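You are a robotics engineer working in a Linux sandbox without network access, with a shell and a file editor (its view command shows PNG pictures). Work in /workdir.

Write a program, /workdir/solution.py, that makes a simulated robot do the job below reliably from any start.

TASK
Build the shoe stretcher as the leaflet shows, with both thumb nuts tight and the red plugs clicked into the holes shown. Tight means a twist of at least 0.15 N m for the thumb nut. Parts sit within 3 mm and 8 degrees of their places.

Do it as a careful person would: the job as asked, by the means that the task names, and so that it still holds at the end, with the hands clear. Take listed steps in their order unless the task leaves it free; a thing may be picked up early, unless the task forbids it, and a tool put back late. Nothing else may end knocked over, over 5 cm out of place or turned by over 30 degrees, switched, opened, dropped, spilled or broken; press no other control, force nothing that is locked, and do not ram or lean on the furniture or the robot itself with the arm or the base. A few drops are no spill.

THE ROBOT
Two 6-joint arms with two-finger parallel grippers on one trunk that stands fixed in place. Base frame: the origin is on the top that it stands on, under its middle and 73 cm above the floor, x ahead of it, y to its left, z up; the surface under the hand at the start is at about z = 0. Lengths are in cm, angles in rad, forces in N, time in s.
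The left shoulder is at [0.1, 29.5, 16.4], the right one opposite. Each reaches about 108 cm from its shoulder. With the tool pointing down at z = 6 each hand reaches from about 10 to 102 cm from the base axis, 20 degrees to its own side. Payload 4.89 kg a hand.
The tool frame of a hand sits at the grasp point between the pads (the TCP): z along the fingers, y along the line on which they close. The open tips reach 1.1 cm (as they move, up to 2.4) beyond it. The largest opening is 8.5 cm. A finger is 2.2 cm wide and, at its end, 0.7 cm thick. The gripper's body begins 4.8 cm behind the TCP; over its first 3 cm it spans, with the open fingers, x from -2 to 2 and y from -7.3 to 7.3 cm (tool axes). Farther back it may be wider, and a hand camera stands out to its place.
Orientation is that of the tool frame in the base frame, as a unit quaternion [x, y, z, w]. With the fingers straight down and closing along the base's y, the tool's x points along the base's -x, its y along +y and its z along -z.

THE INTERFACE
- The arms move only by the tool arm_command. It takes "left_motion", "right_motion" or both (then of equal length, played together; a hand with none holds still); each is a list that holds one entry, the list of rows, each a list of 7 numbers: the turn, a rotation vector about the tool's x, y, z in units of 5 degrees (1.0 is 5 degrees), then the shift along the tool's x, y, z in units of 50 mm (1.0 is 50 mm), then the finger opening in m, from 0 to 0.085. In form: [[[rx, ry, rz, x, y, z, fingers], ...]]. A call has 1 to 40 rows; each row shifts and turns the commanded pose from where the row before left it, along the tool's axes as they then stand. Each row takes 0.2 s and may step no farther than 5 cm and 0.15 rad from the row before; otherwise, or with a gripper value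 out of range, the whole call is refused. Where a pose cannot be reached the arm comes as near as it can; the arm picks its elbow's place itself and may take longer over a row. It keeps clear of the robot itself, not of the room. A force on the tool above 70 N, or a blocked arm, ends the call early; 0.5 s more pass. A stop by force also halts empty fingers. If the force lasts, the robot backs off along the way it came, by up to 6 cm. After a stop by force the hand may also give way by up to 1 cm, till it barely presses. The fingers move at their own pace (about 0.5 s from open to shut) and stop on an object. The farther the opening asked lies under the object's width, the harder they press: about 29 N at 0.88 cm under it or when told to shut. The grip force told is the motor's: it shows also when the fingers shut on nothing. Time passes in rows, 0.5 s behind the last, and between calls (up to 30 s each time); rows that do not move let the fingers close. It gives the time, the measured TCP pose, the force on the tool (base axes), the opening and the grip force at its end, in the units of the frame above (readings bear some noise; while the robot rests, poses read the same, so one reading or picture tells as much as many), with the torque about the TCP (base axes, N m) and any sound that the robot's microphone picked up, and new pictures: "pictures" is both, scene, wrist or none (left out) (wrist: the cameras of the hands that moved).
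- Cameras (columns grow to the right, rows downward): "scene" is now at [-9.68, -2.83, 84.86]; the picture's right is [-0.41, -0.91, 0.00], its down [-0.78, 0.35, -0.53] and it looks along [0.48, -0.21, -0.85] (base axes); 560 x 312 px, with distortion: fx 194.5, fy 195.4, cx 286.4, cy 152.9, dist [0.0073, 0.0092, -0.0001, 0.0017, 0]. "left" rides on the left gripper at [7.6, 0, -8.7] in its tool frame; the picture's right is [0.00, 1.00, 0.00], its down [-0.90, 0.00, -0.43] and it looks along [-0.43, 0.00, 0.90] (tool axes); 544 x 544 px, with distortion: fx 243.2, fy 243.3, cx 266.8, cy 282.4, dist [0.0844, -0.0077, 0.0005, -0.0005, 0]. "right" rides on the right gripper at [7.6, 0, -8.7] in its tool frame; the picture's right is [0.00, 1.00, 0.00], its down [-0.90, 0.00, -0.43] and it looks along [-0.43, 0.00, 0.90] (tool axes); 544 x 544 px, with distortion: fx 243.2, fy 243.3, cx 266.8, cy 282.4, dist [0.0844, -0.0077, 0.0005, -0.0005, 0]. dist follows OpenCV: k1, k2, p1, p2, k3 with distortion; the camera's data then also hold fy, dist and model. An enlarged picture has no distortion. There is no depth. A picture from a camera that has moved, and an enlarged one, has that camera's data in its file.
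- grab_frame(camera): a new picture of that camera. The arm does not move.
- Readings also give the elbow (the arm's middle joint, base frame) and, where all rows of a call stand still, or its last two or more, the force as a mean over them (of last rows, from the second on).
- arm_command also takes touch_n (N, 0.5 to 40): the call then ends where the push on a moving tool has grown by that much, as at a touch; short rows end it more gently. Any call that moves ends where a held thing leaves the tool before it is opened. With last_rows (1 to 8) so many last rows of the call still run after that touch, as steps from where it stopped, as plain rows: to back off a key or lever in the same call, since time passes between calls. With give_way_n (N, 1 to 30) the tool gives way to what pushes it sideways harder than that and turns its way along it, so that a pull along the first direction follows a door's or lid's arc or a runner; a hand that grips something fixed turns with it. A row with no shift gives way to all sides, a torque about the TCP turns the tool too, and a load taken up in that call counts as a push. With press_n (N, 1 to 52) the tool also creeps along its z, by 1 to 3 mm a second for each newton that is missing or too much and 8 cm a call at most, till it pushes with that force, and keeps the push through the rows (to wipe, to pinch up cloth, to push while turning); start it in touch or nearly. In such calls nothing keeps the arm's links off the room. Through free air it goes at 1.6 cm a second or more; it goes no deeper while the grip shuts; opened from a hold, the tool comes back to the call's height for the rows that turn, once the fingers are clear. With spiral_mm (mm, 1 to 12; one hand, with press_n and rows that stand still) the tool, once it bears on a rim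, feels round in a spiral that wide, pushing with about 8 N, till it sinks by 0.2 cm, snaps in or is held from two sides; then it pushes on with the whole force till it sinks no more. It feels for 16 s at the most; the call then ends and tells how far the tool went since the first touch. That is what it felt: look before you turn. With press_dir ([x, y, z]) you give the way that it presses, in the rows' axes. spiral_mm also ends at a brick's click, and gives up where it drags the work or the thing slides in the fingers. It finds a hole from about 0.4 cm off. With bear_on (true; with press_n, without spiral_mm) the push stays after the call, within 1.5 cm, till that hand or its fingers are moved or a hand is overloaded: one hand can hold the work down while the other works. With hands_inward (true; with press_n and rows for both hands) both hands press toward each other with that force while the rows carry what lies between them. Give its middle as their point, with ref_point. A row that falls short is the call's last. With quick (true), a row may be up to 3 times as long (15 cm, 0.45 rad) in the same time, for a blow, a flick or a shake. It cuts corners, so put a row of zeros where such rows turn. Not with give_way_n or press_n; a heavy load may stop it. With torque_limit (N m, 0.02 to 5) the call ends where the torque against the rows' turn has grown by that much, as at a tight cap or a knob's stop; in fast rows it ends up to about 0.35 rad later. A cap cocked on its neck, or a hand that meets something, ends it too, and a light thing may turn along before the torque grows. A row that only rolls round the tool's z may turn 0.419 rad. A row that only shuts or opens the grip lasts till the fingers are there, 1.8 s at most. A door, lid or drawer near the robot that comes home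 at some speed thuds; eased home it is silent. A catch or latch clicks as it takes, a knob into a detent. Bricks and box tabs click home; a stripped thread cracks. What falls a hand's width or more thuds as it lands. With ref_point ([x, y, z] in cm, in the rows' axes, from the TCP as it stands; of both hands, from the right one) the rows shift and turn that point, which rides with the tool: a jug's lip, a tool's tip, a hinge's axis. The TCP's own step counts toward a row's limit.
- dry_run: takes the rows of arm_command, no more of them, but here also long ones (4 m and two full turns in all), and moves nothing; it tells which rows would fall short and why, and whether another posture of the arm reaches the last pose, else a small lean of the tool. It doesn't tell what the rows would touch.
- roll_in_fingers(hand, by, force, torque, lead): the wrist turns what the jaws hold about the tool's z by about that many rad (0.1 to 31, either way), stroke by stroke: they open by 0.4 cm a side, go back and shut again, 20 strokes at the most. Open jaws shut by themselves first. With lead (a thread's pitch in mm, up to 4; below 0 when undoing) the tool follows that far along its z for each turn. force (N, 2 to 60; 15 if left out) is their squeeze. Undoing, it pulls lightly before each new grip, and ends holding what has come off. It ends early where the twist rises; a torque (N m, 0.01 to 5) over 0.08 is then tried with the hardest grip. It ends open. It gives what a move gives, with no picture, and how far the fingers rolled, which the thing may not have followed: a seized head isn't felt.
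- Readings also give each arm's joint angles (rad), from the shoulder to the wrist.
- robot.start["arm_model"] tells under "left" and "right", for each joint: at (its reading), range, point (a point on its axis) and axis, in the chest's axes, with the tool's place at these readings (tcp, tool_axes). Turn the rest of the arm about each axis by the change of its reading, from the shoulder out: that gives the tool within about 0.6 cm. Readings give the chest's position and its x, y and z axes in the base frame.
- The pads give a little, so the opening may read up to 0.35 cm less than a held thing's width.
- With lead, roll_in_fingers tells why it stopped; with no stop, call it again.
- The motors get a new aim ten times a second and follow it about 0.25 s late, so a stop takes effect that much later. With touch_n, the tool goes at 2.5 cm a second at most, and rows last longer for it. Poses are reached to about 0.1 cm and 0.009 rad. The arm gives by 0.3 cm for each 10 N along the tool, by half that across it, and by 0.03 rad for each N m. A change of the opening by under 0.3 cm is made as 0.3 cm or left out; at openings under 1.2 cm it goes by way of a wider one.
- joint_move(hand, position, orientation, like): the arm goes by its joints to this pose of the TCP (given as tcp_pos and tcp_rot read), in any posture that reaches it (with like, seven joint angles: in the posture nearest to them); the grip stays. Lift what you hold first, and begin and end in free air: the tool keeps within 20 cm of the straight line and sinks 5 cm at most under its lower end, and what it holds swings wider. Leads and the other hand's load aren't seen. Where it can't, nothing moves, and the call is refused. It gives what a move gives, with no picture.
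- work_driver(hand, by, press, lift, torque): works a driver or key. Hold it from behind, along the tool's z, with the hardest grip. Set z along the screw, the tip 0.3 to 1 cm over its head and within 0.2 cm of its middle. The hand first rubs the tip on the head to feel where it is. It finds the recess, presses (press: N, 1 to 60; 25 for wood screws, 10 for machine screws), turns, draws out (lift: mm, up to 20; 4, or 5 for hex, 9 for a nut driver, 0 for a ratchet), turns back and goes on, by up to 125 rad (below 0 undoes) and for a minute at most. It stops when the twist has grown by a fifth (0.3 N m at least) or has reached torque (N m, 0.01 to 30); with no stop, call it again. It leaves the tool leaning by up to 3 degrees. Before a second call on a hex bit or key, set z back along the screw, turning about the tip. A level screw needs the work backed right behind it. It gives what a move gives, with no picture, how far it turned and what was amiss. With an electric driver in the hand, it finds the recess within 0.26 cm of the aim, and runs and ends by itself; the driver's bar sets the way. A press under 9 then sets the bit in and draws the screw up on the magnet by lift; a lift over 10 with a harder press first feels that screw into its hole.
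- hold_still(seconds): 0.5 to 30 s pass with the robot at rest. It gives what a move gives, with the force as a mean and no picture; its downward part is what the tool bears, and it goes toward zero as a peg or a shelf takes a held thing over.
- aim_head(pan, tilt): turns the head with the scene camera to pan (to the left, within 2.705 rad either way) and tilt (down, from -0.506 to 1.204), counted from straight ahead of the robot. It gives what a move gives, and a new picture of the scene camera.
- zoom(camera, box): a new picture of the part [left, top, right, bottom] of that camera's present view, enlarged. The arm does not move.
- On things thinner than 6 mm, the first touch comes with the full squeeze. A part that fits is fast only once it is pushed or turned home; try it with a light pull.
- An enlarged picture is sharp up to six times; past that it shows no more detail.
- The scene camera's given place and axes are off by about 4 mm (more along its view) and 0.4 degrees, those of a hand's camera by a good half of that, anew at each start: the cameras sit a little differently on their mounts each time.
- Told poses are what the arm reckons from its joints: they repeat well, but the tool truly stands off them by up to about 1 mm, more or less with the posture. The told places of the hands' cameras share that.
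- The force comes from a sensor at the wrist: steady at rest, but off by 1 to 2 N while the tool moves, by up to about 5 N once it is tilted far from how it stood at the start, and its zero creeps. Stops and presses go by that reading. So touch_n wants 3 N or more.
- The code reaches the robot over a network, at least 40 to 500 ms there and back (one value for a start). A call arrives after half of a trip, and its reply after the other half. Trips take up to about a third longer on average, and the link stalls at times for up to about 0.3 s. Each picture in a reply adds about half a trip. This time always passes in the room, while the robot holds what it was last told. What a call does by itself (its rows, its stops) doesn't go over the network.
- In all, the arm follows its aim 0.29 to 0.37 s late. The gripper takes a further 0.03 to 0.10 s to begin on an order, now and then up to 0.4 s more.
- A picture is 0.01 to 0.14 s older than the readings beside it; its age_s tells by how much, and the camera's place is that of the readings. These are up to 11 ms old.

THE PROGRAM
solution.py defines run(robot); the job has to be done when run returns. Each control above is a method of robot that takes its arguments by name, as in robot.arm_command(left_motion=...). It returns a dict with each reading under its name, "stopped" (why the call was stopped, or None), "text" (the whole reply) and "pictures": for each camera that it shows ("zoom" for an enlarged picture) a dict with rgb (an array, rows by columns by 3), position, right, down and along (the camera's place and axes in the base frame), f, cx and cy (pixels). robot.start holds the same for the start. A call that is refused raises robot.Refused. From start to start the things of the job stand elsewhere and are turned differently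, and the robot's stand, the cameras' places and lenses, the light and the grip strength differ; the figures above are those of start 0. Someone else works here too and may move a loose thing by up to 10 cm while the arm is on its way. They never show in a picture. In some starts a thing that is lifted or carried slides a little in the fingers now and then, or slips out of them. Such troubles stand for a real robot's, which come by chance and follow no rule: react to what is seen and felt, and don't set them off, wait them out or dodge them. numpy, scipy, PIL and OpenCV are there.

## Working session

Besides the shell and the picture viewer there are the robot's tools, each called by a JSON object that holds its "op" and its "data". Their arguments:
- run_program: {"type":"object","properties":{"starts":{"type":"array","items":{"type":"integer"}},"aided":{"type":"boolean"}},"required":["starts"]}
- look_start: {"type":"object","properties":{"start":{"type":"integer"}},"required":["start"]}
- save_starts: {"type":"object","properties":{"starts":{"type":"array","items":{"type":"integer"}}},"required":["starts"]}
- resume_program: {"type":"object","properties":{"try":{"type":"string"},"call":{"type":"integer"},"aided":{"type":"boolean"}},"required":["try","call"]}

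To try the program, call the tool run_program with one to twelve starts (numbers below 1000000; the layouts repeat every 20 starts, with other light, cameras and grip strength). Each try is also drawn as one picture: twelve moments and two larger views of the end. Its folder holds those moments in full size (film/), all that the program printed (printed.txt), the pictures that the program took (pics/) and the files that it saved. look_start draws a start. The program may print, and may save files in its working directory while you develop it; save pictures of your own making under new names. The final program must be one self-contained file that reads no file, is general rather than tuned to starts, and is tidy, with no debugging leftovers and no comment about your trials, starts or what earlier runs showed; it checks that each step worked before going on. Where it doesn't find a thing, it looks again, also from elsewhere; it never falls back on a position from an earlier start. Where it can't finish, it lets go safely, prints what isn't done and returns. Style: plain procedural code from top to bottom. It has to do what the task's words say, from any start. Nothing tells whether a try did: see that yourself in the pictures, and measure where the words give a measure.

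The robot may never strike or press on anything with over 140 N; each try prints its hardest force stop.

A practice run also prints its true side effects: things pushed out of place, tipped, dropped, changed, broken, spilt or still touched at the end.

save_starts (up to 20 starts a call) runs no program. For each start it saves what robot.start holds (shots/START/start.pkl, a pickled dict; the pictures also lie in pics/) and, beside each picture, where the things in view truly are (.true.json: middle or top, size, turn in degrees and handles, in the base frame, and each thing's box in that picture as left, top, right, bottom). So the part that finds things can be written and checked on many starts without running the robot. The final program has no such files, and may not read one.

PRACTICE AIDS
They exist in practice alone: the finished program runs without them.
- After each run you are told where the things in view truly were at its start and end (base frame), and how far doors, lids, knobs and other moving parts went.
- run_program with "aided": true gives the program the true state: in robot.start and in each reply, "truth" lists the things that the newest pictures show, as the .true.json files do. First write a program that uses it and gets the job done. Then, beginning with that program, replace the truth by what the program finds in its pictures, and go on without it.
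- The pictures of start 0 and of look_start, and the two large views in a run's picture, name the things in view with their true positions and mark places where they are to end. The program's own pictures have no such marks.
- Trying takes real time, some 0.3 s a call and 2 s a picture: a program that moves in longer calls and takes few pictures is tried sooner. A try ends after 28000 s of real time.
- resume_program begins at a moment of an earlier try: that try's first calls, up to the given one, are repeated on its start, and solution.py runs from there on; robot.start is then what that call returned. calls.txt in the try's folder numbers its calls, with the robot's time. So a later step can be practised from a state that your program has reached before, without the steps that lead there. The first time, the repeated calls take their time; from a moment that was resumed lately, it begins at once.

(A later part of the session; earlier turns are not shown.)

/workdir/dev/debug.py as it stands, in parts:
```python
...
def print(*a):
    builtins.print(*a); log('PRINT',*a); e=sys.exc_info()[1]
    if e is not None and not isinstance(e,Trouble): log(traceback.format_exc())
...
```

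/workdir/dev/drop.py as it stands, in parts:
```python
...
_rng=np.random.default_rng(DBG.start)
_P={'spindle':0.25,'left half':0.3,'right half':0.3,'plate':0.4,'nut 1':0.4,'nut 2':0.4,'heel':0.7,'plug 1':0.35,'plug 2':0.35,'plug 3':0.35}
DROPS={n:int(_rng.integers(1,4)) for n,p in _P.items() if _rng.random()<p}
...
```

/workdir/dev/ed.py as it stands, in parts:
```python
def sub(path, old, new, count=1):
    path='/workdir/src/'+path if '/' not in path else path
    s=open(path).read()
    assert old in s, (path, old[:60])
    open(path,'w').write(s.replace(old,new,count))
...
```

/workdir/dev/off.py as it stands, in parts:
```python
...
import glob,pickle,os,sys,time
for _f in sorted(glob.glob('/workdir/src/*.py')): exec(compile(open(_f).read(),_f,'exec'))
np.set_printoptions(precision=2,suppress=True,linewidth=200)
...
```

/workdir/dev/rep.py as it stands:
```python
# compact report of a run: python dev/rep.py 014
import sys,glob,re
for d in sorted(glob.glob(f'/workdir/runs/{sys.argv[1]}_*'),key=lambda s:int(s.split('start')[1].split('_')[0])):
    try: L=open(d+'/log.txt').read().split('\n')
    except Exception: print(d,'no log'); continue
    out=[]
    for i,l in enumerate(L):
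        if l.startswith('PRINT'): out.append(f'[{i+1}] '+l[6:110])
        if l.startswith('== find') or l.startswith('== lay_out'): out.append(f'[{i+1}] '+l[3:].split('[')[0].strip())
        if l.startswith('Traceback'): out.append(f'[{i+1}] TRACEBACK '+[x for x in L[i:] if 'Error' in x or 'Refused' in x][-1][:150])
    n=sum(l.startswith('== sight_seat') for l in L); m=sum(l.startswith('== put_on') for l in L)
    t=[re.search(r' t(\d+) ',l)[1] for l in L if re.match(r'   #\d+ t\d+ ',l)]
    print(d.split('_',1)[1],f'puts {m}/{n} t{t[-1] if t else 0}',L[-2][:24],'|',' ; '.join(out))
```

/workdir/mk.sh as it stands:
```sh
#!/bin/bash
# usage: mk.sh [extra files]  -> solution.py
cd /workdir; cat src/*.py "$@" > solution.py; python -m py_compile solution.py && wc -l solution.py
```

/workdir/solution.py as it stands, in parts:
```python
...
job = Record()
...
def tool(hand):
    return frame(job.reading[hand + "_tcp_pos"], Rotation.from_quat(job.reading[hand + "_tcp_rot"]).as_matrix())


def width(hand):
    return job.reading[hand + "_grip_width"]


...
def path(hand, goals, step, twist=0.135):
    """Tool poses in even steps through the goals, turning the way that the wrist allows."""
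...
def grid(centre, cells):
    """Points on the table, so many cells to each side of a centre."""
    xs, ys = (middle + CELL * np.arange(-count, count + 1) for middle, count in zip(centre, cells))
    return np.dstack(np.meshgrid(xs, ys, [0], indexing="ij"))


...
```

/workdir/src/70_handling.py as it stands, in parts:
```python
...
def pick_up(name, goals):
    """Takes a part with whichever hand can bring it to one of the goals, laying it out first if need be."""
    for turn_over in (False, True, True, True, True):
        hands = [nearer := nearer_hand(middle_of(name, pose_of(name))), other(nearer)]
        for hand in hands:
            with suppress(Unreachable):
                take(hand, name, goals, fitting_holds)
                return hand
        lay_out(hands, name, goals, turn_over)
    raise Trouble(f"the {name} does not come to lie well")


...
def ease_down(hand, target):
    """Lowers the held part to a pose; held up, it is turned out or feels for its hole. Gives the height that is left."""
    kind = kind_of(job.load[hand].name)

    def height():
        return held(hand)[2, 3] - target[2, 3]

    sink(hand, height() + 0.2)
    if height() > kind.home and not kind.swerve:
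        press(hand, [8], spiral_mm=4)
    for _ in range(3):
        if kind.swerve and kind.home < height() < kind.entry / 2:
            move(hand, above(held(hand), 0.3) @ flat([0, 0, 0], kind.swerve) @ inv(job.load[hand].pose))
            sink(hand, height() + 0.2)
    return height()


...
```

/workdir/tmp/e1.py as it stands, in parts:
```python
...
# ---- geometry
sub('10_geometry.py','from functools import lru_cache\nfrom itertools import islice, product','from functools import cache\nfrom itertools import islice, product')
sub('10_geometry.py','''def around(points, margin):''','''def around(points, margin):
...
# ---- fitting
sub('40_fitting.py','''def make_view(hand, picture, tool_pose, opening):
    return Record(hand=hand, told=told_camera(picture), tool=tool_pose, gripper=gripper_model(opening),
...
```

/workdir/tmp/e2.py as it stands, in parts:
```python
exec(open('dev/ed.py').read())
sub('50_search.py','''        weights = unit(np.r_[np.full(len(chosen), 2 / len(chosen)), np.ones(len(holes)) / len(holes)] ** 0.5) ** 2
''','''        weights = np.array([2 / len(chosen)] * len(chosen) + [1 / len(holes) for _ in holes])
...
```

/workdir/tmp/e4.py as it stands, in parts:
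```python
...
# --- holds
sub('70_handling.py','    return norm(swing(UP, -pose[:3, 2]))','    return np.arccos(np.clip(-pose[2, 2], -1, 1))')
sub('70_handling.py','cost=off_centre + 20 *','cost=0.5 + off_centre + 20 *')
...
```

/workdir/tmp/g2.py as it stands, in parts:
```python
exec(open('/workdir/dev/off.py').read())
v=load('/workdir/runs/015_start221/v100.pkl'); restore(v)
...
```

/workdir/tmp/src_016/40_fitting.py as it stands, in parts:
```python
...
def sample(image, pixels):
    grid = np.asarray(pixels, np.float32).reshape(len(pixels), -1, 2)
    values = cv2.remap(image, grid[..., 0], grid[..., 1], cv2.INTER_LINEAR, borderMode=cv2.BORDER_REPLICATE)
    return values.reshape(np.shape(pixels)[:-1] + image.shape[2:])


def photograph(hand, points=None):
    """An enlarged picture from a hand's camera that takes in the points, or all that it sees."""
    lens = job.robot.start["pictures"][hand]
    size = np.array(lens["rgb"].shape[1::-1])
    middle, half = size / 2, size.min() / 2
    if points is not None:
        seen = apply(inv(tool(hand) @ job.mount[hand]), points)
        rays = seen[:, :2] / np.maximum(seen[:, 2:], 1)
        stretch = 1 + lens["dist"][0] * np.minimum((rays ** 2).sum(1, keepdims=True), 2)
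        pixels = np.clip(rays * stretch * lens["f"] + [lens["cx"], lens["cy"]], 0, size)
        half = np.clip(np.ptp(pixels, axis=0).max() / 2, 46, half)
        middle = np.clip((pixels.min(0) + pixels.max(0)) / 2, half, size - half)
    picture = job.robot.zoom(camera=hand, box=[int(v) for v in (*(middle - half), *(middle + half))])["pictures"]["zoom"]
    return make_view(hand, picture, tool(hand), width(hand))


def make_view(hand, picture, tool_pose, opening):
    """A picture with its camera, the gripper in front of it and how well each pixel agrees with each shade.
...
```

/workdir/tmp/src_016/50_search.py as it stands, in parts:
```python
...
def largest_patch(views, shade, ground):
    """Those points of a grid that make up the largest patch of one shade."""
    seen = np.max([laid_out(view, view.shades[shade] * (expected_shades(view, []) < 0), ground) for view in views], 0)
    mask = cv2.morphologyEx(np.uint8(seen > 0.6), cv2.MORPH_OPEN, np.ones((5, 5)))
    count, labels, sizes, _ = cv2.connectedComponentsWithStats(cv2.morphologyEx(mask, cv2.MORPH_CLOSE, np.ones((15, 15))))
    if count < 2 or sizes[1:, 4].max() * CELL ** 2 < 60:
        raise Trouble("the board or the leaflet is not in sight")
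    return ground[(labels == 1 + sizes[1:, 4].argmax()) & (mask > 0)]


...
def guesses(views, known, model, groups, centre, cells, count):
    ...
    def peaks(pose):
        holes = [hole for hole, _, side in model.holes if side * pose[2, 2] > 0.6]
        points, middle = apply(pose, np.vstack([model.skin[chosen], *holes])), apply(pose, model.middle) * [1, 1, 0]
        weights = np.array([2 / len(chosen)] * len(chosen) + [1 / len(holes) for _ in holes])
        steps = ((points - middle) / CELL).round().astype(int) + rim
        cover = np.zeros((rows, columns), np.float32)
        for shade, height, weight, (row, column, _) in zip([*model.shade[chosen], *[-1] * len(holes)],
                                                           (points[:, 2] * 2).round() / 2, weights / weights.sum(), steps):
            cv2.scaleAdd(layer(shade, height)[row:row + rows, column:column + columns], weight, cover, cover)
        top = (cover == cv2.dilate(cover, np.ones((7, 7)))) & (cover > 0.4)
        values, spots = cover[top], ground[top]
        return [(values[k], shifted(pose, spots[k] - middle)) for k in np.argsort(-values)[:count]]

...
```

```bash
cd /workdir && python - <<'E'
import sys; sys.path.insert(0,'/workdir/dev')
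from ed import *
sub('40_fitting.py','''    picture = job.robot.zoom(camera=hand, box=[int(v) for v in (*(middle - half), *(middle + half))])["pictures"]["zoom"]
    return make_view(hand, picture, tool(hand), width(hand))''','''    reply = job.robot.zoom(camera=hand, box=[int(edge) for edge in (*(middle - half), *(middle + half))])
    return make_view(hand, reply["pictures"]["zoom"], tool(hand), width(hand))''')
sub('50_search.py','''    count, labels, sizes, _ = cv2.connectedComponentsWithStats(cv2.morphologyEx(mask, cv2.MORPH_CLOSE, np.ones((15, 15))))
''','''    filled = cv2.morphologyEx(mask, cv2.MORPH_CLOSE, np.ones((15, 15)))
    count, labels, sizes, _ = cv2.connectedComponentsWithStats(filled)
''')
sub('50_search.py','''        cover = np.zeros((rows, columns), np.float32)
        for shade, height, weight, (row, column, _) in zip([*model.shade[chosen], *[-1] * len(holes)],
                                                           (points[:, 2] * 2).round() / 2, weights / weights.sum(), steps):
''','''        shades, heights = [*model.shade[chosen], *[-1] * len(holes)], (points[:, 2] * 2).round() / 2
        cover = np.zeros((rows, columns), np.float32)
        for shade, height, weight, (row, column, _) in zip(shades, heights, weights / weights.sum(), steps):
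''')
sub('70_handling.py','"""Lowers the held part to a pose; held up, it is turned out or feels for its hole. Gives the height that is left."""','"""Lowers the held part to a pose; held up, it feels for its hole or is turned out. Gives the height left."""')
sub('70_handling.py','"""Takes a part with whichever hand can bring it to one of the goals, laying it out first if need be."""','"""Takes a part so that it can be brought to one of the goals, laying it out first if need be. Gives the hand."""')
import glob
for k,f in enumerate(sorted(glob.glob('/workdir/src/*.py'))):
    s=open(f).read().strip('\n')+'\n'
    open(f,'w').write(('\n\n' if k else '')+s)
E
./mk.sh; awk 'length>120{print FILENAME": "FNR": "length}' src/*.py; cat > dev/unused.py <<'E'
import ast,re,collections
s=open('/workdir/solution.py').read(); t=ast.parse(s)
loads=collections.Counter(n.id for n in ast.walk(t) if isinstance(n,ast.Name) and isinstance(n.ctx,ast.Load))
top=set()
for n in t.body:
    if isinstance(n,(ast.FunctionDef,ast.ClassDef)): top.add(n.name)
    elif isinstance(n,(ast.Import,ast.ImportFrom)): top|={a.asname or a.name for a in n.names}
    else: top|={x.id for x in ast.walk(n) if isinstance(x,ast.Name) and isinstance(x.ctx,ast.Store)}
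print('unused top',[n for n in top if not loads[n]])
import builtins
for f in ast.walk(t):
    if isinstance(f,ast.FunctionDef):
        st={x.id for x in ast.walk(f) if isinstance(x,ast.Name) and isinstance(x.ctx,ast.Store)}|{a.arg for x in ast.walk(f) if isinstance(x,ast.arguments) for a in x.args+([x.vararg] if x.vararg else [])+([x.kwarg] if x.kwarg else [])}|{x.name for x in ast.walk(f) if isinstance(x,(ast.FunctionDef,ast.ExceptHandler)) and x is not f and x.name}
        ld={x.id for x in ast.walk(f) if isinstance(x,ast.Name) and isinstance(x.ctx,ast.Load)}
        if st-ld-{'_'}: print(f.name,'unused',st-ld-{'_'})
        if f in t.body:
            und=ld-st-top-set(dir(builtins))
            if und: print(f.name,'UNDEFINED',und)
            if st&top: print(f.name,'shadows',st&top)
kw=collections.Counter(k.arg for n in ast.walk(t) if isinstance(n,ast.Call) and getattr(n.func,'id','')=='Record' for k in n.keywords)
at=collections.Counter(n.attr for n in ast.walk(t) if isinstance(n,ast.Attribute) and isinstance(n.ctx,ast.Load))
print('unused fields',[k for k in kw if not at[k]])
E
python dev/unused.py; sed -n 1,14p solution.py
```

```text
1795 solution.py
unused top ['run']
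box shadows {'x', 'z', 'y'}
half_model shadows {'z', 'x', 'y'}
heel_model shadows {'z', 'x', 'y'}
move UNDEFINED {'step'}
creep shadows {'x', 'y'}
passing_height shadows {'place'}
sample shadows {'grid'}
room shadows {'place'}
distinct shadows {'place'}
lookout shadows {'x', 'y'}
look_round shadows {'place'}
find shadows {'place'}
plug_marks shadows {'x', 'place', 'y'}
odd_holds shadows {'x', 'spot', 'z', 'y'}
free_places shadows {'x', 'spot', 'y'}
lay_out shadows {'place'}
sight_seat shadows {'place'}
is_seated shadows {'z', 'x', 'y'}
spindle_place shadows {'x', 'y'}
fit_plug shadows {'x', 'y'}
unused fields []
from contextlib import suppress
from functools import cache
from itertools import chain, islice, product
from types import SimpleNamespace as Record

import cv2
import numpy as np
from numpy.linalg import inv, norm
from scipy.optimize import least_squares
from scipy.spatial import ConvexHull
from scipy.spatial.transform import Rotation

# ---------------------------------------------------------------- poses
```

```bash
cd /workdir && sed -i -E 's/\bplace\((name|"plate"|"heel")/install(\1/g' src/*.py dev/quick.py && sed -i -E 's/\bspot\((views|\[view\])/pick_out(\1/g' src/*.py && python - <<'E'
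import sys; sys.path.insert(0,'/workdir/dev')
from ed import *
sub('40_fitting.py','''    grid = np.asarray(pixels, np.float32).reshape(len(pixels), -1, 2)
    values = cv2.remap(image, grid[..., 0], grid[..., 1],''','''    table = np.asarray(pixels, np.float32).reshape(len(pixels), -1, 2)
    values = cv2.remap(image, table[..., 0], table[..., 1],''')
sub('10_geometry.py','from contextlib','''"""Builds the shoe stretcher as its leaflet shows.

The parts are found by fitting models of their shapes to the pictures of the hand cameras. Each one is gripped, measured
in the fingers, lowered onto its seat by touch and checked there. Lengths are in cm, poses are 4 x 4 matrices.
"""
from contextlib''')
E
./mk.sh; python dev/unused.py | grep -v "'x'"; grep -n 'install(\|pick_out(' solution.py | cut -c1-130; awk 'length>120{print FILENAME": "FNR": "length}' src/*.py; sed -i "s/'plate':0.4/'plate':0.6/" dev/drop.py; ./mk.sh dev/debug.py dev/quick.py dev/drop.py; df -h /workdir | tail -1; du -sh runs
```

```text
1800 solution.py
unused top ['run']
move UNDEFINED {'step'}
unused fields []
994:def pick_out(views, name):
1021:        pick_out(views, name)
1075:                pick_out([view], name)
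1078:            pick_out([view], name)
1542:def install(name, seat, spare, play=0.0, forces=(), carrier="spindle"):
1646:    hand = install(name, seat @ flat([0, 0, 0], side * 0.009), 0.35)
1655:    check_seat(install("plate", seat, 0.8), "plate", seat)
1699:    check_seat(install(name, seat, 0.9, THREAD), name, seat, THREAD)
1724:    check_seat(install("heel", seat, 1.2, forces=[10]), "heel", seat)
1732:    hand = install(name, seat, 0.9, play, forces, "left half" if side > 0 else "right half")
1938 solution.py
/dev/vda        252G  6.5G   75G   8% /
4.9G	runs
```

```bash
cd /workdir && ./mk.sh dev/debug.py
```

```text
1895 solution.py
```

{"op": "run_program", "data": {"starts": [412,413,414,415,416,417,418,419,420,421,422,423]}}

```text
start 412: the program ran to its end; ended at 1165 s after 473 calls; force stops 0; side effects: none; picture: runs/018_start412/film.png
truly, at the start (base frame, cm): stretcher spindle middle [27.3, -11.6, 4.0], turned 87.0 degrees; left wooden toe half middle [29.8, 25.9, 3.1], turned -86.0 degrees; right wooden toe half middle [29.5, -35.2, 3.1], turned -84.0 degrees; brass hinge plate middle [42.5, 7.0, 1.9], turned -90.0 degrees; wooden heel block middle [45.1, -2.3, 3.1], turned -73.0 degrees; thumb nut middle [35.5, -2.2, 1.7], turned -67.0 degrees; thumb nut middle [45.8, 30.0, 1.7], turned -165.0 degrees; red bunion plug middle [40.5, -24.4, 3.0], turned -90.0 degrees; red bunion plug middle [40.5, -29.0, 3.0], turned -90.0 degrees; red bunion plug middle [40.5, -33.6, 3.0], turned -90.0 degrees; stretcher leaflet middle [60.5, -3.0, 13.3], turned -90.0 degrees; drilled plug block middle [40.5, -29.0, 1.9], turned -90.0 degrees; blue work board middle [34.5, -3.0, 0.9], turned -90.0 degrees
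truly, at the end (base frame, cm): stretcher spindle middle [29.3, -3.0, 4.0], turned -94.0 degrees; left wooden toe half middle [30.9, -13.5, 3.5], turned -95.0 degrees; right wooden toe half middle [26.0, -13.1, 3.5], turned -95.0 degrees; brass hinge plate middle [28.9, -7.5, 5.7], turned -94.0 degrees; wooden heel block middle [29.7, 1.8, 3.5], turned -95.0 degrees; thumb nut middle [26.8, -7.4, 6.6], turned -99.0 degrees; thumb nut middle [31.0, -7.7, 6.6], turned 115.0 degrees; red bunion plug middle [29.6, -18.5, 4.2], turned -60.0 degrees; red bunion plug middle [26.1, -15.7, 4.2], turned -66.0 degrees; red bunion plug middle [31.1, -13.5, 4.2], turned -4.0 degrees; drilled plug block middle [40.5, -29.1, 1.9], turned -90.0 degrees
The stretcher is built.

start 413: the program ran to its end; ended at 1053 s after 458 calls; force stops 0; side effects: none; picture: runs/018_start413/film.png
truly, at the start (base frame, cm): stretcher spindle middle [20.7, 2.1, 4.0], turned 138.0 degrees; left wooden toe half middle [28.6, 37.0, 3.1], turned -87.0 degrees; right wooden toe half middle [30.1, -22.5, 3.1], turned -76.0 degrees; brass hinge plate middle [41.1, 18.0, 1.9], turned -91.0 degrees; wooden heel block middle [43.3, 5.5, 3.1], turned 65.0 degrees; thumb nut middle [37.2, 23.3, 1.7], turned -77.0 degrees; thumb nut middle [45.2, 41.6, 1.7], turned -116.0 degrees; red bunion plug middle [38.6, -13.4, 3.0], turned -91.0 degrees; red bunion plug middle [38.6, -18.0, 3.0], turned -91.0 degrees; red bunion plug middle [38.5, -22.6, 3.0], turned -91.0 degrees; stretcher leaflet middle [60.1, 5.4, 13.3], turned -88.0 degrees; drilled plug block middle [38.6, -18.0, 1.9], turned -91.0 degrees; blue work board middle [32.9, 8.1, 0.9], turned -91.0 degrees
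truly, at the end (base frame, cm): stretcher spindle middle [29.7, 5.7, 4.0], turned -90.0 degrees; left wooden toe half middle [32.1, -4.5, 3.5], turned -90.0 degrees; right wooden toe half middle [27.2, -4.5, 3.5], turned -91.0 degrees; brass hinge plate middle [29.6, 1.3, 5.7], turned -90.0 degrees; wooden heel block middle [29.8, 10.6, 3.5], turned -91.0 degrees; thumb nut middle [31.8, 1.2, 6.6], turned -112.0 degrees; thumb nut middle [27.6, 1.3, 6.6], turned 149.0 degrees; red bunion plug middle [31.2, -9.6, 4.2], turned -93.0 degrees; red bunion plug middle [32.3, -4.5, 4.2], turned -57.0 degrees; red bunion plug middle [27.5, -7.1, 4.2], turned -62.0 degrees; drilled plug block middle [38.6, -17.9, 1.9], turned -91.0 degrees
The stretcher is built.

start 414: the program ran to its end; ended at 2178 s after 3230 calls; force stops 0; side effects: none; picture: runs/018_start414/film.png
truly, at the start (base frame, cm): stretcher spindle middle [24.0, -10.5, 4.0], turned -90.0 degrees; left wooden toe half middle [24.8, 15.9, 3.1], turned -86.0 degrees; right wooden toe half middle [20.4, -37.8, 3.1], turned 73.0 degrees; brass hinge plate middle [37.5, -3.0, 1.9], turned -90.0 degrees; wooden heel block middle [35.8, -26.0, 3.1], turned 103.0 degrees; thumb nut middle [31.6, -15.9, 1.7], turned -44.0 degrees; thumb nut middle [37.7, 10.5, 1.7], turned 52.0 degrees; red bunion plug middle [35.5, -34.4, 3.0], turned -90.0 degrees; red bunion plug middle [35.5, -39.0, 3.0], turned -90.0 degrees; red bunion plug middle [35.5, -43.6, 3.0], turned -90.0 degrees; stretcher leaflet middle [55.8, -15.0, 13.3], turned -90.0 degrees; drilled plug block middle [35.5, -39.0, 1.9], turned -90.0 degrees; blue work board middle [29.5, -13.0, 0.9], turned -90.0 degrees
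truly, at the end (base frame, cm): stretcher spindle middle [23.7, -10.5, 4.0], turned -89.0 degrees; left wooden toe half middle [26.3, -20.8, 3.5], turned -89.0 degrees; right wooden toe half middle [21.2, -20.9, 3.5], turned -91.0 degrees; brass hinge plate middle [23.6, -15.1, 5.7], turned -89.0 degrees; wooden heel block middle [23.6, -5.7, 3.5], turned -89.0 degrees; thumb nut middle [25.8, -15.0, 6.6], turned -60.0 degrees; thumb nut middle [21.6, -15.1, 6.6], turned 31.0 degrees; red bunion plug middle [25.4, -25.9, 4.2], turned -89.0 degrees; red bunion plug middle [21.6, -23.5, 4.2], turned -2.0 degrees; red bunion plug middle [26.4, -20.8, 4.2], turned 29.0 degrees; drilled plug block middle [35.5, -39.0, 1.9], turned -90.0 degrees; door lever middle [72.2, 76.1, 29.1], turned to -0.0 degrees (shut 0.0, open 40.0)
truly, parts that move: door lever turns from 0 (shut) to 40 (open) degrees: -0 at the start, -0 to -0 on the way, -0 at the end
fit_half: neither hand can take the right half
fit_half: neither hand can take the right half
fit_half: neither hand can take the right half
fit_half: neither hand can take the right half
fit_half: neither hand can take the right half
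fit_half: neither hand can take the right half
fit_half: the left arm falls short
The stretcher is built.

start 415: the program ran to its end; ended at 1041 s after 447 calls; force stops 0; side effects: none; picture: runs/018_start415/film.png
truly, at the start (base frame, cm): stretcher spindle middle [29.0, 9.5, 4.0], turned -90.0 degrees; left wooden toe half middle [29.8, 35.9, 3.1], turned -86.0 degrees; right wooden toe half middle [17.6, -12.9, 2.9], turned -149.0 degrees; brass hinge plate middle [42.5, 17.0, 1.9], turned -90.0 degrees; wooden heel block middle [43.5, 3.4, 3.1], turned -165.0 degrees; thumb nut middle [37.4, -7.4, 1.7], turned 180.0 degrees; thumb nut middle [22.0, 17.3, 1.7], turned 32.0 degrees; red bunion plug middle [40.5, -14.4, 3.0], turned -90.0 degrees; red bunion plug middle [40.5, -19.0, 3.0], turned -90.0 degrees; red bunion plug middle [40.5, -23.6, 3.0], turned -90.0 degrees; stretcher leaflet middle [61.3, 0.2, 13.3], turned -91.0 degrees; drilled plug block middle [40.5, -19.0, 1.9], turned -90.0 degrees
truly, at the end (base frame, cm): stretcher spindle middle [31.8, 10.5, 4.0], turned -95.0 degrees; left wooden toe half middle [33.4, 0.0, 3.5], turned -95.0 degrees; right wooden toe half middle [28.5, 0.4, 3.5], turned -95.0 degrees; brass hinge plate middle [31.4, 5.9, 5.7], turned -95.0 degrees; wooden heel block middle [32.3, 15.3, 3.5], turned -96.0 degrees; thumb nut middle [29.4, 6.2, 6.6], turned -180.0 degrees; thumb nut middle [33.5, 5.8, 6.6], turned 2.0 degrees; red bunion plug middle [32.0, -5.0, 4.2], turned -91.0 degrees; red bunion plug middle [28.6, -2.2, 4.2], turned -35.0 degrees; red bunion plug middle [33.6, 0.0, 4.2], turned -4.0 degrees; drilled plug block middle [40.5, -19.0, 1.9], turned -90.0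 degrees
The stretcher is built.

start 416: the program ran to its end; ended at 1029 s after 482 calls; force stops 0; side effects: none; picture: runs/018_start416/film.png
truly, at the start (base frame, cm): stretcher spindle middle [23.8, -2.4, 4.0], turned 70.0 degrees; left wooden toe half middle [29.8, 25.9, 3.1], turned -86.0 degrees; right wooden toe half middle [28.4, -34.6, 3.1], turned -120.0 degrees; brass hinge plate middle [42.5, 7.0, 1.9], turned -90.0 degrees; wooden heel block middle [45.6, -0.7, 3.1], turned -53.0 degrees; thumb nut middle [36.1, 4.3, 1.7], turned 92.0 degrees; thumb nut middle [44.7, 26.0, 1.7], turned -89.0 degrees; red bunion plug middle [40.5, -24.4, 3.0], turned -90.0 degrees; red bunion plug middle [40.5, -29.0, 3.0], turned -90.0 degrees; red bunion plug middle [40.5, -33.6, 3.0], turned -90.0 degrees; stretcher leaflet middle [61.2, -3.5, 13.3], turned -89.0 degrees; drilled plug block middle [40.5, -29.0, 1.9], turned -90.0 degrees; blue work board middle [34.5, -3.0, 0.9], turned -90.0 degrees
truly, at the end (base frame, cm): stretcher spindle middle [28.3, 0.4, 4.0], turned -89.0 degrees; left wooden toe half middle [31.1, -9.9, 3.5], turned -88.0 degrees; right wooden toe half middle [26.1, -10.0, 3.5], turned -89.0 degrees; brass hinge plate middle [28.4, -4.1, 5.7], turned 92.0 degrees; wooden heel block middle [28.2, 5.2, 3.5], turned -89.0 degrees; thumb nut middle [26.3, -4.2, 6.6], turned 60.0 degrees; thumb nut middle [30.5, -4.1, 6.6], turned -159.0 degrees; red bunion plug middle [26.4, -12.6, 4.2], turned -63.0 degrees; red bunion plug middle [30.3, -15.0, 4.2], turned -60.0 degrees; red bunion plug middle [31.2, -9.9, 4.2], turned 2.0 degrees; drilled plug block middle [40.5, -29.0, 1.9], turned -90.0 degrees
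fit_plate: the plate is not in the fingers
The stretcher is built.

start 417: the program ran to its end; ended at 1765 s after 742 calls; force stops 0; side effects: none; picture: runs/018_start417/film.png
truly, at the start (base frame, cm): stretcher spindle middle [22.6, -14.9, 4.0], turned 95.0 degrees; left wooden toe half middle [29.8, 35.9, 3.1], turned -86.0 degrees; right wooden toe half middle [31.8, -14.0, 3.1], turned 80.0 degrees; brass hinge plate middle [42.5, 17.0, 1.9], turned -90.0 degrees; wooden heel block middle [43.6, -1.2, 3.1], turned -30.0 degrees; thumb nut middle [34.9, -1.3, 1.7], turned 180.0 degrees; thumb nut middle [18.2, 23.2, 1.0], turned 129.0 degrees; red bunion plug middle [40.5, -14.4, 3.0], turned -90.0 degrees; red bunion plug middle [40.5, -19.0, 3.0], turned -90.0 degrees; red bunion plug middle [40.5, -23.6, 3.0], turned -90.0 degrees; stretcher leaflet middle [60.7, 2.9, 13.3], turned -89.0 degrees; drilled plug block middle [40.5, -19.0, 1.9], turned -90.0 degrees; blue work board middle [34.5, 7.0, 0.9], turned -90.0 degrees
truly, at the end (base frame, cm): stretcher spindle middle [32.7, 15.0, 4.0], turned -118.0 degrees; left wooden toe half middle [30.0, 4.7, 3.5], turned -118.0 degrees; right wooden toe half middle [25.6, 7.1, 3.5], turned -119.0 degrees; brass hinge plate middle [30.5, 11.0, 5.7], turned -118.0 degrees; wooden heel block middle [35.1, 19.3, 3.5], turned -119.0 degrees; thumb nut middle [32.4, 10.0, 6.6], turned 171.0 degrees; thumb nut middle [28.7, 12.0, 6.6], turned -44.0 degrees; red bunion plug middle [24.7, 4.6, 4.2], turned -77.0 degrees; red bunion plug middle [26.8, 0.7, 4.2], turned -57.0 degrees; red bunion plug middle [30.2, 4.7, 4.2], turned -27.0 degrees; drilled plug block middle [40.5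, -18.9, 1.9], turned -90.0 degrees
The stretcher is built.

start 418: the program ran to its end; ended at 1006 s after 450 calls; force stops 0; side effects: none; picture: runs/018_start418/film.png
truly, at the start (base frame, cm): stretcher spindle middle [22.7, 8.2, 4.0], turned 179.0 degrees; left wooden toe half middle [29.6, 36.0, 3.1], turned -87.0 degrees; right wooden toe half middle [26.5, -13.4, 3.1], turned 159.0 degrees; brass hinge plate middle [41.9, 16.8, 1.9], turned -91.0 degrees; wooden heel block middle [41.5, 10.0, 3.1], turned 90.0 degrees; thumb nut middle [33.7, 18.8, 1.7], turned -112.0 degrees; thumb nut middle [22.5, 24.0, 1.7], turned 170.0 degrees; red bunion plug middle [39.2, -14.5, 3.0], turned -91.0 degrees; red bunion plug middle [39.1, -19.1, 3.0], turned -91.0 degrees; red bunion plug middle [39.0, -23.7, 3.0], turned -91.0 degrees; drilled plug block middle [39.1, -19.1, 1.9], turned -91.0 degrees; stretcher leaflet middle [60.5, 7.0, 13.3], turned -90.0 degrees
truly, at the end (base frame, cm): stretcher spindle middle [28.7, 7.0, 4.0], turned -69.0 degrees; left wooden toe half middle [34.7, -1.8, 3.5], turned -69.0 degrees; right wooden toe half middle [30.1, -3.6, 3.5], turned -69.0 degrees; brass hinge plate middle [30.3, 2.7, 5.7], turned -69.0 degrees; wooden heel block middle [27.0, 11.5, 3.5], turned -69.0 degrees; thumb nut middle [32.3, 3.5, 6.6], turned -136.0 degrees; thumb nut middle [28.3, 2.0, 6.6], turned 169.0 degrees; red bunion plug middle [34.8, -1.7, 4.2], turned -10.0 degrees; red bunion plug middle [35.7, -6.9, 4.2], turned -73.0 degrees; red bunion plug middle [31.3, -5.9, 4.2], turned -43.0 degrees; drilled plug block middle [39.1, -19.1, 1.9], turned -91.0 degrees
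The stretcher is built.

start 419: the program ran to its end; ended at 953 s after 448 calls; force stops 0; side effects: none; picture: runs/018_start419/film.png
truly, at the start (base frame, cm): stretcher spindle middle [23.6, 4.4, 4.0], turned 117.0 degrees; left wooden toe half middle [29.8, 30.9, 3.1], turned -86.0 degrees; right wooden toe half middle [21.9, -22.7, 3.1], turned -22.0 degrees; brass hinge plate middle [42.5, 12.0, 1.9], turned -90.0 degrees; wooden heel block middle [45.2, -7.2, 3.1], turned -15.0 degrees; thumb nut middle [40.1, -0.2, 1.7], turned 56.0 degrees; thumb nut middle [42.9, 32.5, 1.7], turned 92.0 degrees; red bunion plug middle [40.5, -19.4, 3.0], turned -90.0 degrees; red bunion plug middle [40.5, -24.0, 3.0], turned -90.0 degrees; red bunion plug middle [40.5, -28.6, 3.0], turned -90.0 degrees; stretcher leaflet middle [60.5, 2.0, 13.3], turned -90.0 degrees; drilled plug block middle [40.5, -24.0, 1.9], turned -90.0 degrees
truly, at the end (base frame, cm): stretcher spindle middle [30.0, 0.5, 4.0], turned -89.0 degrees; left wooden toe half middle [32.7, -9.8, 3.5], turned -89.0 degrees; right wooden toe half middle [27.7, -9.9, 3.5], turned -89.0 degrees; brass hinge plate middle [30.0, -4.0, 5.7], turned -89.0 degrees; wooden heel block middle [29.9, 5.4, 3.5], turned -89.0 degrees; thumb nut middle [28.0, -4.0, 6.6], turned 30.0 degrees; thumb nut middle [32.2, -4.0, 6.6], turned 49.0 degrees; red bunion plug middle [31.9, -14.9, 4.2], turned -60.0 degrees; red bunion plug middle [28.1, -12.4, 4.2], turned -60.0 degrees; red bunion plug middle [32.9, -9.8, 4.2], turned 1.0 degrees; drilled plug block middle [40.5, -24.0, 1.9], turned -90.0 degrees
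The stretcher is built.

start 420: the program ran to its end; ended at 1129 s after 484 calls; force stops 0; side effects: none; picture: runs/018_start420/film.png
truly, at the start (base frame, cm): stretcher spindle middle [26.6, -12.7, 4.0], turned -176.0 degrees; left wooden toe half middle [29.8, 15.9, 3.1], turned -86.0 degrees; right wooden toe half middle [20.2, -22.7, 3.1], turned 169.0 degrees; brass hinge plate middle [42.5, -3.0, 1.9], turned -90.0 degrees; wooden heel block middle [45.3, -14.3, 3.1], turned 77.0 degrees; thumb nut middle [35.0, 0.1, 1.7], turned -29.0 degrees; thumb nut middle [37.4, 18.6, 1.7], turned 167.0 degrees; red bunion plug middle [40.5, -34.4, 3.0], turned -90.0 degrees; red bunion plug middle [40.5, -39.0, 3.0], turned -90.0 degrees; red bunion plug middle [40.5, -43.6, 3.0], turned -90.0 degrees; drilled plug block middle [40.5, -39.0, 1.9], turned -90.0 degrees; stretcher leaflet middle [60.9, -19.4, 13.3], turned -91.0 degrees; blue work board middle [34.5, -13.0, 0.9], turned -90.0 degrees
truly, at the end (base frame, cm): stretcher spindle middle [28.0, -5.1, 4.0], turned -72.0 degrees; left wooden toe half middle [33.5, -14.2, 3.5], turned -72.0 degrees; right wooden toe half middle [28.7, -15.7, 3.5], turned -73.0 degrees; brass hinge plate middle [29.3, -9.4, 5.7], turned -72.0 degrees; wooden heel block middle [26.5, -0.5, 3.5], turned -73.0 degrees; thumb nut middle [27.3, -10.1, 6.6], turned -37.0 degrees; thumb nut middle [31.3, -8.8, 6.6], turned 143.0 degrees; red bunion plug middle [34.2, -19.3, 4.2], turned -70.0 degrees; red bunion plug middle [29.8, -18.1, 4.2], turned -47.0 degrees; red bunion plug middle [33.7, -14.1, 4.2], turned -132.0 degrees; drilled plug block middle [40.6, -38.9, 1.9], turned -90.0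 degrees; stretcher leaflet middle [60.9, -19.4, 13.3], turned -91.0 degrees
fit_half: the right half is not in the fingers
The stretcher is built.

start 421: the program ran to its end; ended at 1094 s after 441 calls; force stops 0; side effects: none; picture: runs/018_start421/film.png
truly, at the start (base frame, cm): stretcher spindle middle [21.6, 5.7, 4.0], turned -116.0 degrees; left wooden toe half middle [27.8, 33.0, 3.1], turned -85.0 degrees; right wooden toe half middle [25.7, -16.8, 3.1], turned -7.0 degrees; brass hinge plate middle [40.7, 14.3, 1.9], turned -89.0 degrees; wooden heel block middle [41.7, 4.8, 3.1], turned 104.0 degrees; thumb nut middle [37.8, 21.0, 1.7], turned -22.0 degrees; thumb nut middle [42.9, 32.8, 1.7], turned 161.0 degrees; red bunion plug middle [39.0, -17.2, 3.0], turned -89.0 degrees; red bunion plug middle [39.1, -21.8, 3.0], turned -89.0 degrees; red bunion plug middle [39.1, -26.4, 3.0], turned -89.0 degrees; stretcher leaflet middle [61.1, 1.9, 13.3], turned -89.0 degrees; drilled plug block middle [39.1, -21.8, 1.9], turned -89.0 degrees
truly, at the end (base frame, cm): stretcher spindle middle [30.4, 5.5, 4.0], turned -96.0 degrees; left wooden toe half middle [31.9, -5.0, 3.5], turned -95.0 degrees; right wooden toe half middle [26.9, -4.5, 3.5], turned -95.0 degrees; brass hinge plate middle [30.0, 1.0, 5.7], turned -96.0 degrees; wooden heel block middle [31.0, 10.3, 3.5], turned -96.0 degrees; thumb nut middle [32.1, 0.8, 6.6], turned -79.0 degrees; thumb nut middle [27.9, 1.2, 6.6], turned 98.0 degrees; red bunion plug middle [27.0, -7.2, 4.2], turned -89.0 degrees; red bunion plug middle [30.5, -10.0, 4.2], turned -65.0 degrees; red bunion plug middle [32.1, -5.0, 4.2], turned -5.0 degrees; drilled plug block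 middle [39.1, -21.8, 1.9], turned -89.0 degrees
The stretcher is built.

start 422: the program ran to its end; ended at 1159 s after 520 calls; force stops 0; side effects: none; picture: runs/018_start422/film.png
truly, at the start (base frame, cm): stretcher spindle middle [18.3, -11.7, 4.0], turned 135.0 degrees; left wooden toe half middle [24.8, 15.9, 3.1], turned -86.0 degrees; right wooden toe half middle [22.2, -35.1, 3.1], turned -141.0 degrees; brass hinge plate middle [37.5, -3.0, 1.9], turned -90.0 degrees; wooden heel block middle [35.3, -20.1, 3.1], turned -5.0 degrees; thumb nut middle [34.2, 2.1, 1.7], turned -69.0 degrees; thumb nut middle [15.0, 14.4, 1.7], turned -25.0 degrees; red bunion plug middle [35.5, -34.4, 3.0], turned -90.0 degrees; red bunion plug middle [35.5, -39.0, 3.0], turned -90.0 degrees; red bunion plug middle [35.5, -43.6, 3.0], turned -90.0 degrees; stretcher leaflet middle [55.8, -14.7, 13.3], turned -90.0 degrees; blue work board middle [29.5, -13.0, 0.9], turned -90.0 degrees; drilled plug block middle [35.5, -39.0, 1.9], turned -90.0 degrees
truly, at the end (base frame, cm): stretcher spindle middle [26.2, -9.5, 4.0], turned -100.0 degrees; left wooden toe half middle [27.0, -20.0, 3.5], turned -100.0 degrees; right wooden toe half middle [22.0, -19.2, 3.5], turned -101.0 degrees; brass hinge plate middle [25.4, -13.9, 5.7], turned -99.0 degrees; wooden heel block middle [27.1, -4.6, 3.5], turned -100.0 degrees; thumb nut middle [23.4, -13.6, 6.6], turned -156.0 degrees; thumb nut middle [27.5, -14.3, 6.6], turned -58.0 degrees; red bunion plug middle [21.9, -21.8, 4.2], turned -69.0 degrees; red bunion plug middle [25.2, -24.9, 4.2], turned -41.0 degrees; red bunion plug middle [27.1, -20.1, 4.2], turned 17.0 degrees; drilled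 plug block middle [35.5, -39.2, 1.9], turned -91.0 degrees
fit_half: the right half does not go down onto its front pin
The stretcher is built.

start 423: the program ran to its end; ended at 1003 s after 442 calls; force stops 0; side effects: none; picture: runs/018_start423/film.png
truly, at the start (base frame, cm): stretcher spindle middle [20.4, -2.4, 4.0], turned 138.0 degrees; left wooden toe half middle [29.8, 25.9, 3.1], turned -86.0 degrees; right wooden toe half middle [27.0, -20.1, 3.1], turned 171.0 degrees; brass hinge plate middle [42.5, 7.0, 1.9], turned -90.0 degrees; wooden heel block middle [45.3, -0.4, 3.1], turned -12.0 degrees; thumb nut middle [32.4, 13.0, 1.7], turned -70.0 degrees; thumb nut middle [37.2, 19.7, 1.7], turned -157.0 degrees; stretcher leaflet middle [61.1, 6.7, 13.3], turned -90.0 degrees; blue work board middle [34.5, -3.0, 0.9], turned -90.0 degrees; drilled plug block middle [40.5, -29.0, 1.9], turned -90.0 degrees
truly, at the end (base frame, cm): stretcher spindle middle [27.6, 1.6, 4.0], turned -76.0 degrees; left wooden toe half middle [32.6, -7.8, 3.5], turned -76.0 degrees; right wooden toe half middle [27.7, -9.0, 3.5], turned -77.0 degrees; brass hinge plate middle [28.8, -2.8, 5.7], turned -76.0 degrees; wooden heel block middle [26.4, 6.2, 3.5], turned -76.0 degrees; thumb nut middle [26.7, -3.3, 6.6], turned -80.0 degrees; thumb nut middle [30.7, -2.3, 6.6], turned 166.0 degrees; red bunion plug middle [32.9, -13.0, 4.2], turned -45.0 degrees; red bunion plug middle [28.7, -11.5, 4.2], turned -48.0 degrees; red bunion plug middle [32.7, -7.8, 4.2], turned 14.0 degrees; drilled plug block middle [40.5, -29.0, 1.9], turned -90.0 degrees
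The stretcher is built.
```

```bash
cd /workdir; python dev/rep.py 018 | cut -c1-900
```

```text
start412 puts 9/9 t1165 END [2263s] 473 calls 74 | [575] find spindle ; [594] The stretcher is built.
start413 puts 9/10 t1053 END [1996s] 458 calls 70 | [583] The stretcher is built.
start414 puts 9/9 t2178 END [3624s] 3230 calls 2 | [195] lay_out right half False ; [545] fit_half: neither hand can take the right half ; [548] find right half ; [629] lay_out right half False ; [978] fit_half: neither hand can take the right half ; [981] find right half ; [1063] lay_out right half False ; [1414] fit_half: neither hand can take the right half ; [1417] find right half ; [1500] lay_out right half False ; [1848] fit_half: neither hand can take the right half ; [1851] find right half ; [1932] lay_out right half False ; [2281] fit_half: neither hand can take the right half ; [2284] find right half ; [2365] lay_out right half False ; [2714] fit_half: neither hand can take the right half ; [2717] find right half ; [2802] lay_out right half False ; [3004] find right half ; [3064] fit_half: the left arm falls short ; [3068] find right half ; [3435] The stretcher is built.
start415 puts 9/9 t1041 END [2079s] 447 calls 66 | [579] The stretcher is built.
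start416 puts 9/9 t1029 END [1996s] 482 calls 75 | [248] fit_plate: the plate is not in the fingers ; [252] find plate ; [606] The stretcher is built.
start417 puts 9/9 t1764 END [3206s] 742 calls 22 | [107] find nut 2 ; [385] lay_out nut 2 False ; [489] find nut 2 ; [695] find spindle ; [824] The stretcher is built.
start418 puts 9/9 t1006 END [1977s] 450 calls 75 | [574] The stretcher is built.
start419 puts 9/9 t953 END [1849s] 448 calls 66 | [572] The stretcher is built.
start420 puts 10/10 t1128 END [2178s] 484 calls 78 | [208] fit_half: the right half is not in the fingers ; [211] find right half ; [610] The stretcher is built.
start421 puts 9/9 t1094 END [2009s] 441 calls 66 | [566] The stretcher is built.
start422 puts 10/11 t1159 END [2239s] 520 calls 83 | [248] fit_half: the right half does not go down onto its front pin ; [251] find right half ; [651] The stretcher is built.
start423 puts 9/9 t1003 END [1953s] 442 calls 70 | [567] The stretcher is built.
```

```bash
cd /workdir && n=$(grep -n '== fit_half right' runs/018_start414/log.txt | head -1 | cut -d: -f1); sed -n "$n,+420p" runs/018_start414/log.txt | cut -c1-200 | awk '/ dry /{s=$0; sub(/^ *#[0-9]+ dry /,"",s); gsub(/[0-9.]+/,"N",s); if(s==p){c++; next} p=s} !/ dry /{p=""} {if(c){print "      (x" c ")"; c=0} print}' | head -60
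```

```text
== fit_half right half -1 [251s]
== take right right half [251s]
== inspect right right half [251s]
   #114 t190 L 23  [37.91 52.08 27.95] y-0.1 F[-0.36, 0.67, 0.52] T[-0.02, -0.03, 0.01] w6.01 g0.1 
   #115 dry right hand would fall short: row 2, 3 (row 2: the arm would meet the robot's body; short by 1.8 cm and 0.07 rad; no clear posture 
   #117 t193 R 10  [ 27.41 -35.07  15.31] y21.6 F[0.12, 0.31, 0.5] T[0.07, 0.02, 0.01] w8.51 g0.2 
  jdg035 v[40] right half q 0.75 [ 18.28 -43.14   0.99] yaw 72.9 lean [0.2 0.1] | moved [ 0.02  0.04 -0.01] [ 0.1 -0.2 -0.1]
   #119 dry right hand would fall short: row 2, 3 (row 2: the arm would meet the robot's body; short by 6.3 cm and 0.646 rad; no clear posture
   #120 dry right hand would fall short: row 3, 4, 5 (row 3: the arm would meet the robot's body; short by 2.8 cm and 0.716 rad; no clear post
   #121 dry right hand would fall short: row 2, 3 (row 2: the arm would meet the robot's body; short by 4.7 cm and 0.524 rad; no clear posture
   #122 dry right hand would fall short: row 2, 3 (row 2: the arm would meet the robot's body; short by 7.2 cm and 0.75 rad; no clear posture 
   #123 dry right hand would fall short: row 2, 3, 4, 5 (row 2: the arm would meet the robot's body; short by 0.6 cm and 0.157 rad; no clear p
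   #124 dry right hand would fall short: row 4, 5 (row 4: the arm would meet the robot's body; short by 1.6 cm and 0.401 rad; no clear posture
   choose_hold fitting_holds right right half at [ 18.28 -43.15   1.  ] yaw 72.9 lean [0. 0.] 1 goals (2s) -> None
== take left right half [260s]
== inspect left right half [260s]
   #125 t197 R 10  [ 38.02 -52.07  27.96] y-0.0 F[0.18, 0.18, 0.4] T[-0.05, -0.01, 0.0] w8.51 g0.2 
   #126 dry left hand would fall short: row 3, 4 (row 3: the arm would meet the other arm; short by 22.4 cm and 0.279 rad; no clear posture re
   #127 dry left hand would fall short: row 3, 4 (row 3: the arm would meet the other arm; short by 10.0 cm and 0.0 rad; another posture of th
   #128 dry left hand would fall short: row 4, 5 (row 4: the arm would meet the other arm; short by 23.4 cm and 0.576 rad; no clear posture re
   #129 dry left hand would fall short: row 3, 4 (row 3: the arm would meet the other arm; short by 11.1 cm and 0.14 rad; no clear posture rea
   #130 dry left hand would fall short: row 5, 6 (row 5: the arm would meet the other arm; short by 18.0 cm and 0.716 rad; no clear posture re
      (x1)
   #132 dry left hand would fall short: row 3, 4 (row 3: the arm would meet the other arm; short by 18.2 cm and 0.0 rad; no clear posture reac
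   #133 dry left hand would fall short: row 4, 5 (row 4: the arm would meet the other arm; short by 14.7 cm and 0.384 rad; no clear posture re
      (x3)
   #138 t205 L 27  [ 34.39 -38.17  14.42] y-1.0 F[-0.11, -0.1, 0.39] T[-0.05, -0.05, 0.0] w6.01 g0.1 
  jdg036 v[41] right half q 0.76 [ 18.46 -43.17   0.95] yaw 73.1 lean [ 0.2 -1. ] | moved [ 0.03 -0.18 -0.05] [-0.9 -0.5  0.2]
   #140 dry left hand would fall short: row 2, 3, 4 (row 2: the arm would meet the other arm; short by 0.4 cm and 0.035 rad; no clear posture 
   #141 dry left hand would fall short: row 2, 3, 4 (row 2: the arm would meet the other arm; short by 1.0 cm and 0.14 rad; no clear posture r
   #142 dry left hand would fall short: row 2, 3, 4 (row 2: the arm would meet the other arm; short by 0.4 cm and 0.035 rad; no clear posture 
      (x1)
   #144 dry left hand would fall short: row 2, 3, 4 (row 2: the arm would meet the other arm; short by 0.5 cm and 0.07 rad; no clear posture r
   #145 dry left hand would fall short: row 2, 3, 4 (row 2: the arm would meet the other arm; short by 1.4 cm and 0.192 rad; no clear posture 
   choose_hold fitting_holds left right half at [ 18.42 -43.18   1.  ] yaw 73.1 lean [0. 0.] 1 goals (2s) -> None
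== lay_out right half False [273s]
   #146 t213 L 27  [38.51 51.84 27.84] y-0.6 F[-0.28, 0.73, 0.31] T[0.01, -0.04, 0.0] w6.01 g0.0 
   #147 t214 L 3  [38.   52.04 27.94] y-0.1 F[0.14, 0.2, 0.01] T[0.0, 0.03, -0.01] w6.01 g0.1 
   #148 dry right hand would fall short: row 3, 4 (row 3: the arm would meet the robot's body; short by 10.0 cm and 0.471 rad; no clear postur
   #149 dry right hand would fall short: row 3, 4 (row 3: the arm would meet the robot's body; short by 9.9 cm and 0.681 rad; no clear posture
   #150 dry right hand would fall short: row 3, 4 (row 3: the arm would meet the robot's body; short by 10.0 cm and 0.663 rad; no clear postur
   #151 dry right hand would fall short: row 3, 4, 5 (row 3: the arm would meet the robot's body; short by 1.0 cm and 0.087 rad; no clear post
   #152 dry right hand would fall short: row 3, 4 (row 3: the arm would meet the robot's body; short by 5.0 cm and 0.227 rad; no clear posture
   #153 dry right hand would fall short: row 3, 4 (row 3: the arm would meet the robot's body; short by 11.0 cm and 0.524 rad; no clear postur
      (x2)
   #156 dry right hand would fall short: row 3, 4 (row 3: the arm would meet the robot's body; short by 9.8 cm and 0.663 rad; no clear posture
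      (x2)
   #159 dry right hand would fall short: row 3, 4, 5 (row 3: the arm would meet the robot's body; short by 1.0 cm and 0.087 rad; no clear post
      (x1)
   #161 dry right hand would fall short: row 3, 4 (row 3: the arm would meet the robot's body; short by 10.1 cm and 0.384 rad; no clear postur
   #162 dry right hand would fall short: row 3, 4 (row 3: the arm would meet the robot's body; short by 9.8 cm and 0.471 rad; no clear posture
   #163 dry right hand would fall short: row 3, 4 (row 3: the arm would meet the robot's body; short by 10.0 cm and 0.489 rad; no clear postur
   #164 dry right hand would fall short: row 3, 4 (row 3: the arm would meet the robot's body; short by 9.9 cm and 0.559 rad; no clear posture
      (x2)
   #167 dry right hand would fall short: row 3, 4 (row 3: the arm would meet the robot's body; short by 10.0 cm and 0.576 rad; no clear postur
      (x1)
   #169 dry right hand would fall short: row 3, 4 (row 3: the arm would meet the robot's body; short by 9.9 cm and 0.576 rad; no clear posture
   #170 dry right hand would fall short: row 4 (row 4: the arm would meet the robot's body; short by 0.5 cm and 0.0 rad; no clear posture reac
   #171 dry right hand would fall short: row 3, 4 (row 3: the arm would meet the robot's body; short by 12.2 cm and 0.628 rad; no clear postur
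      (x1)
```

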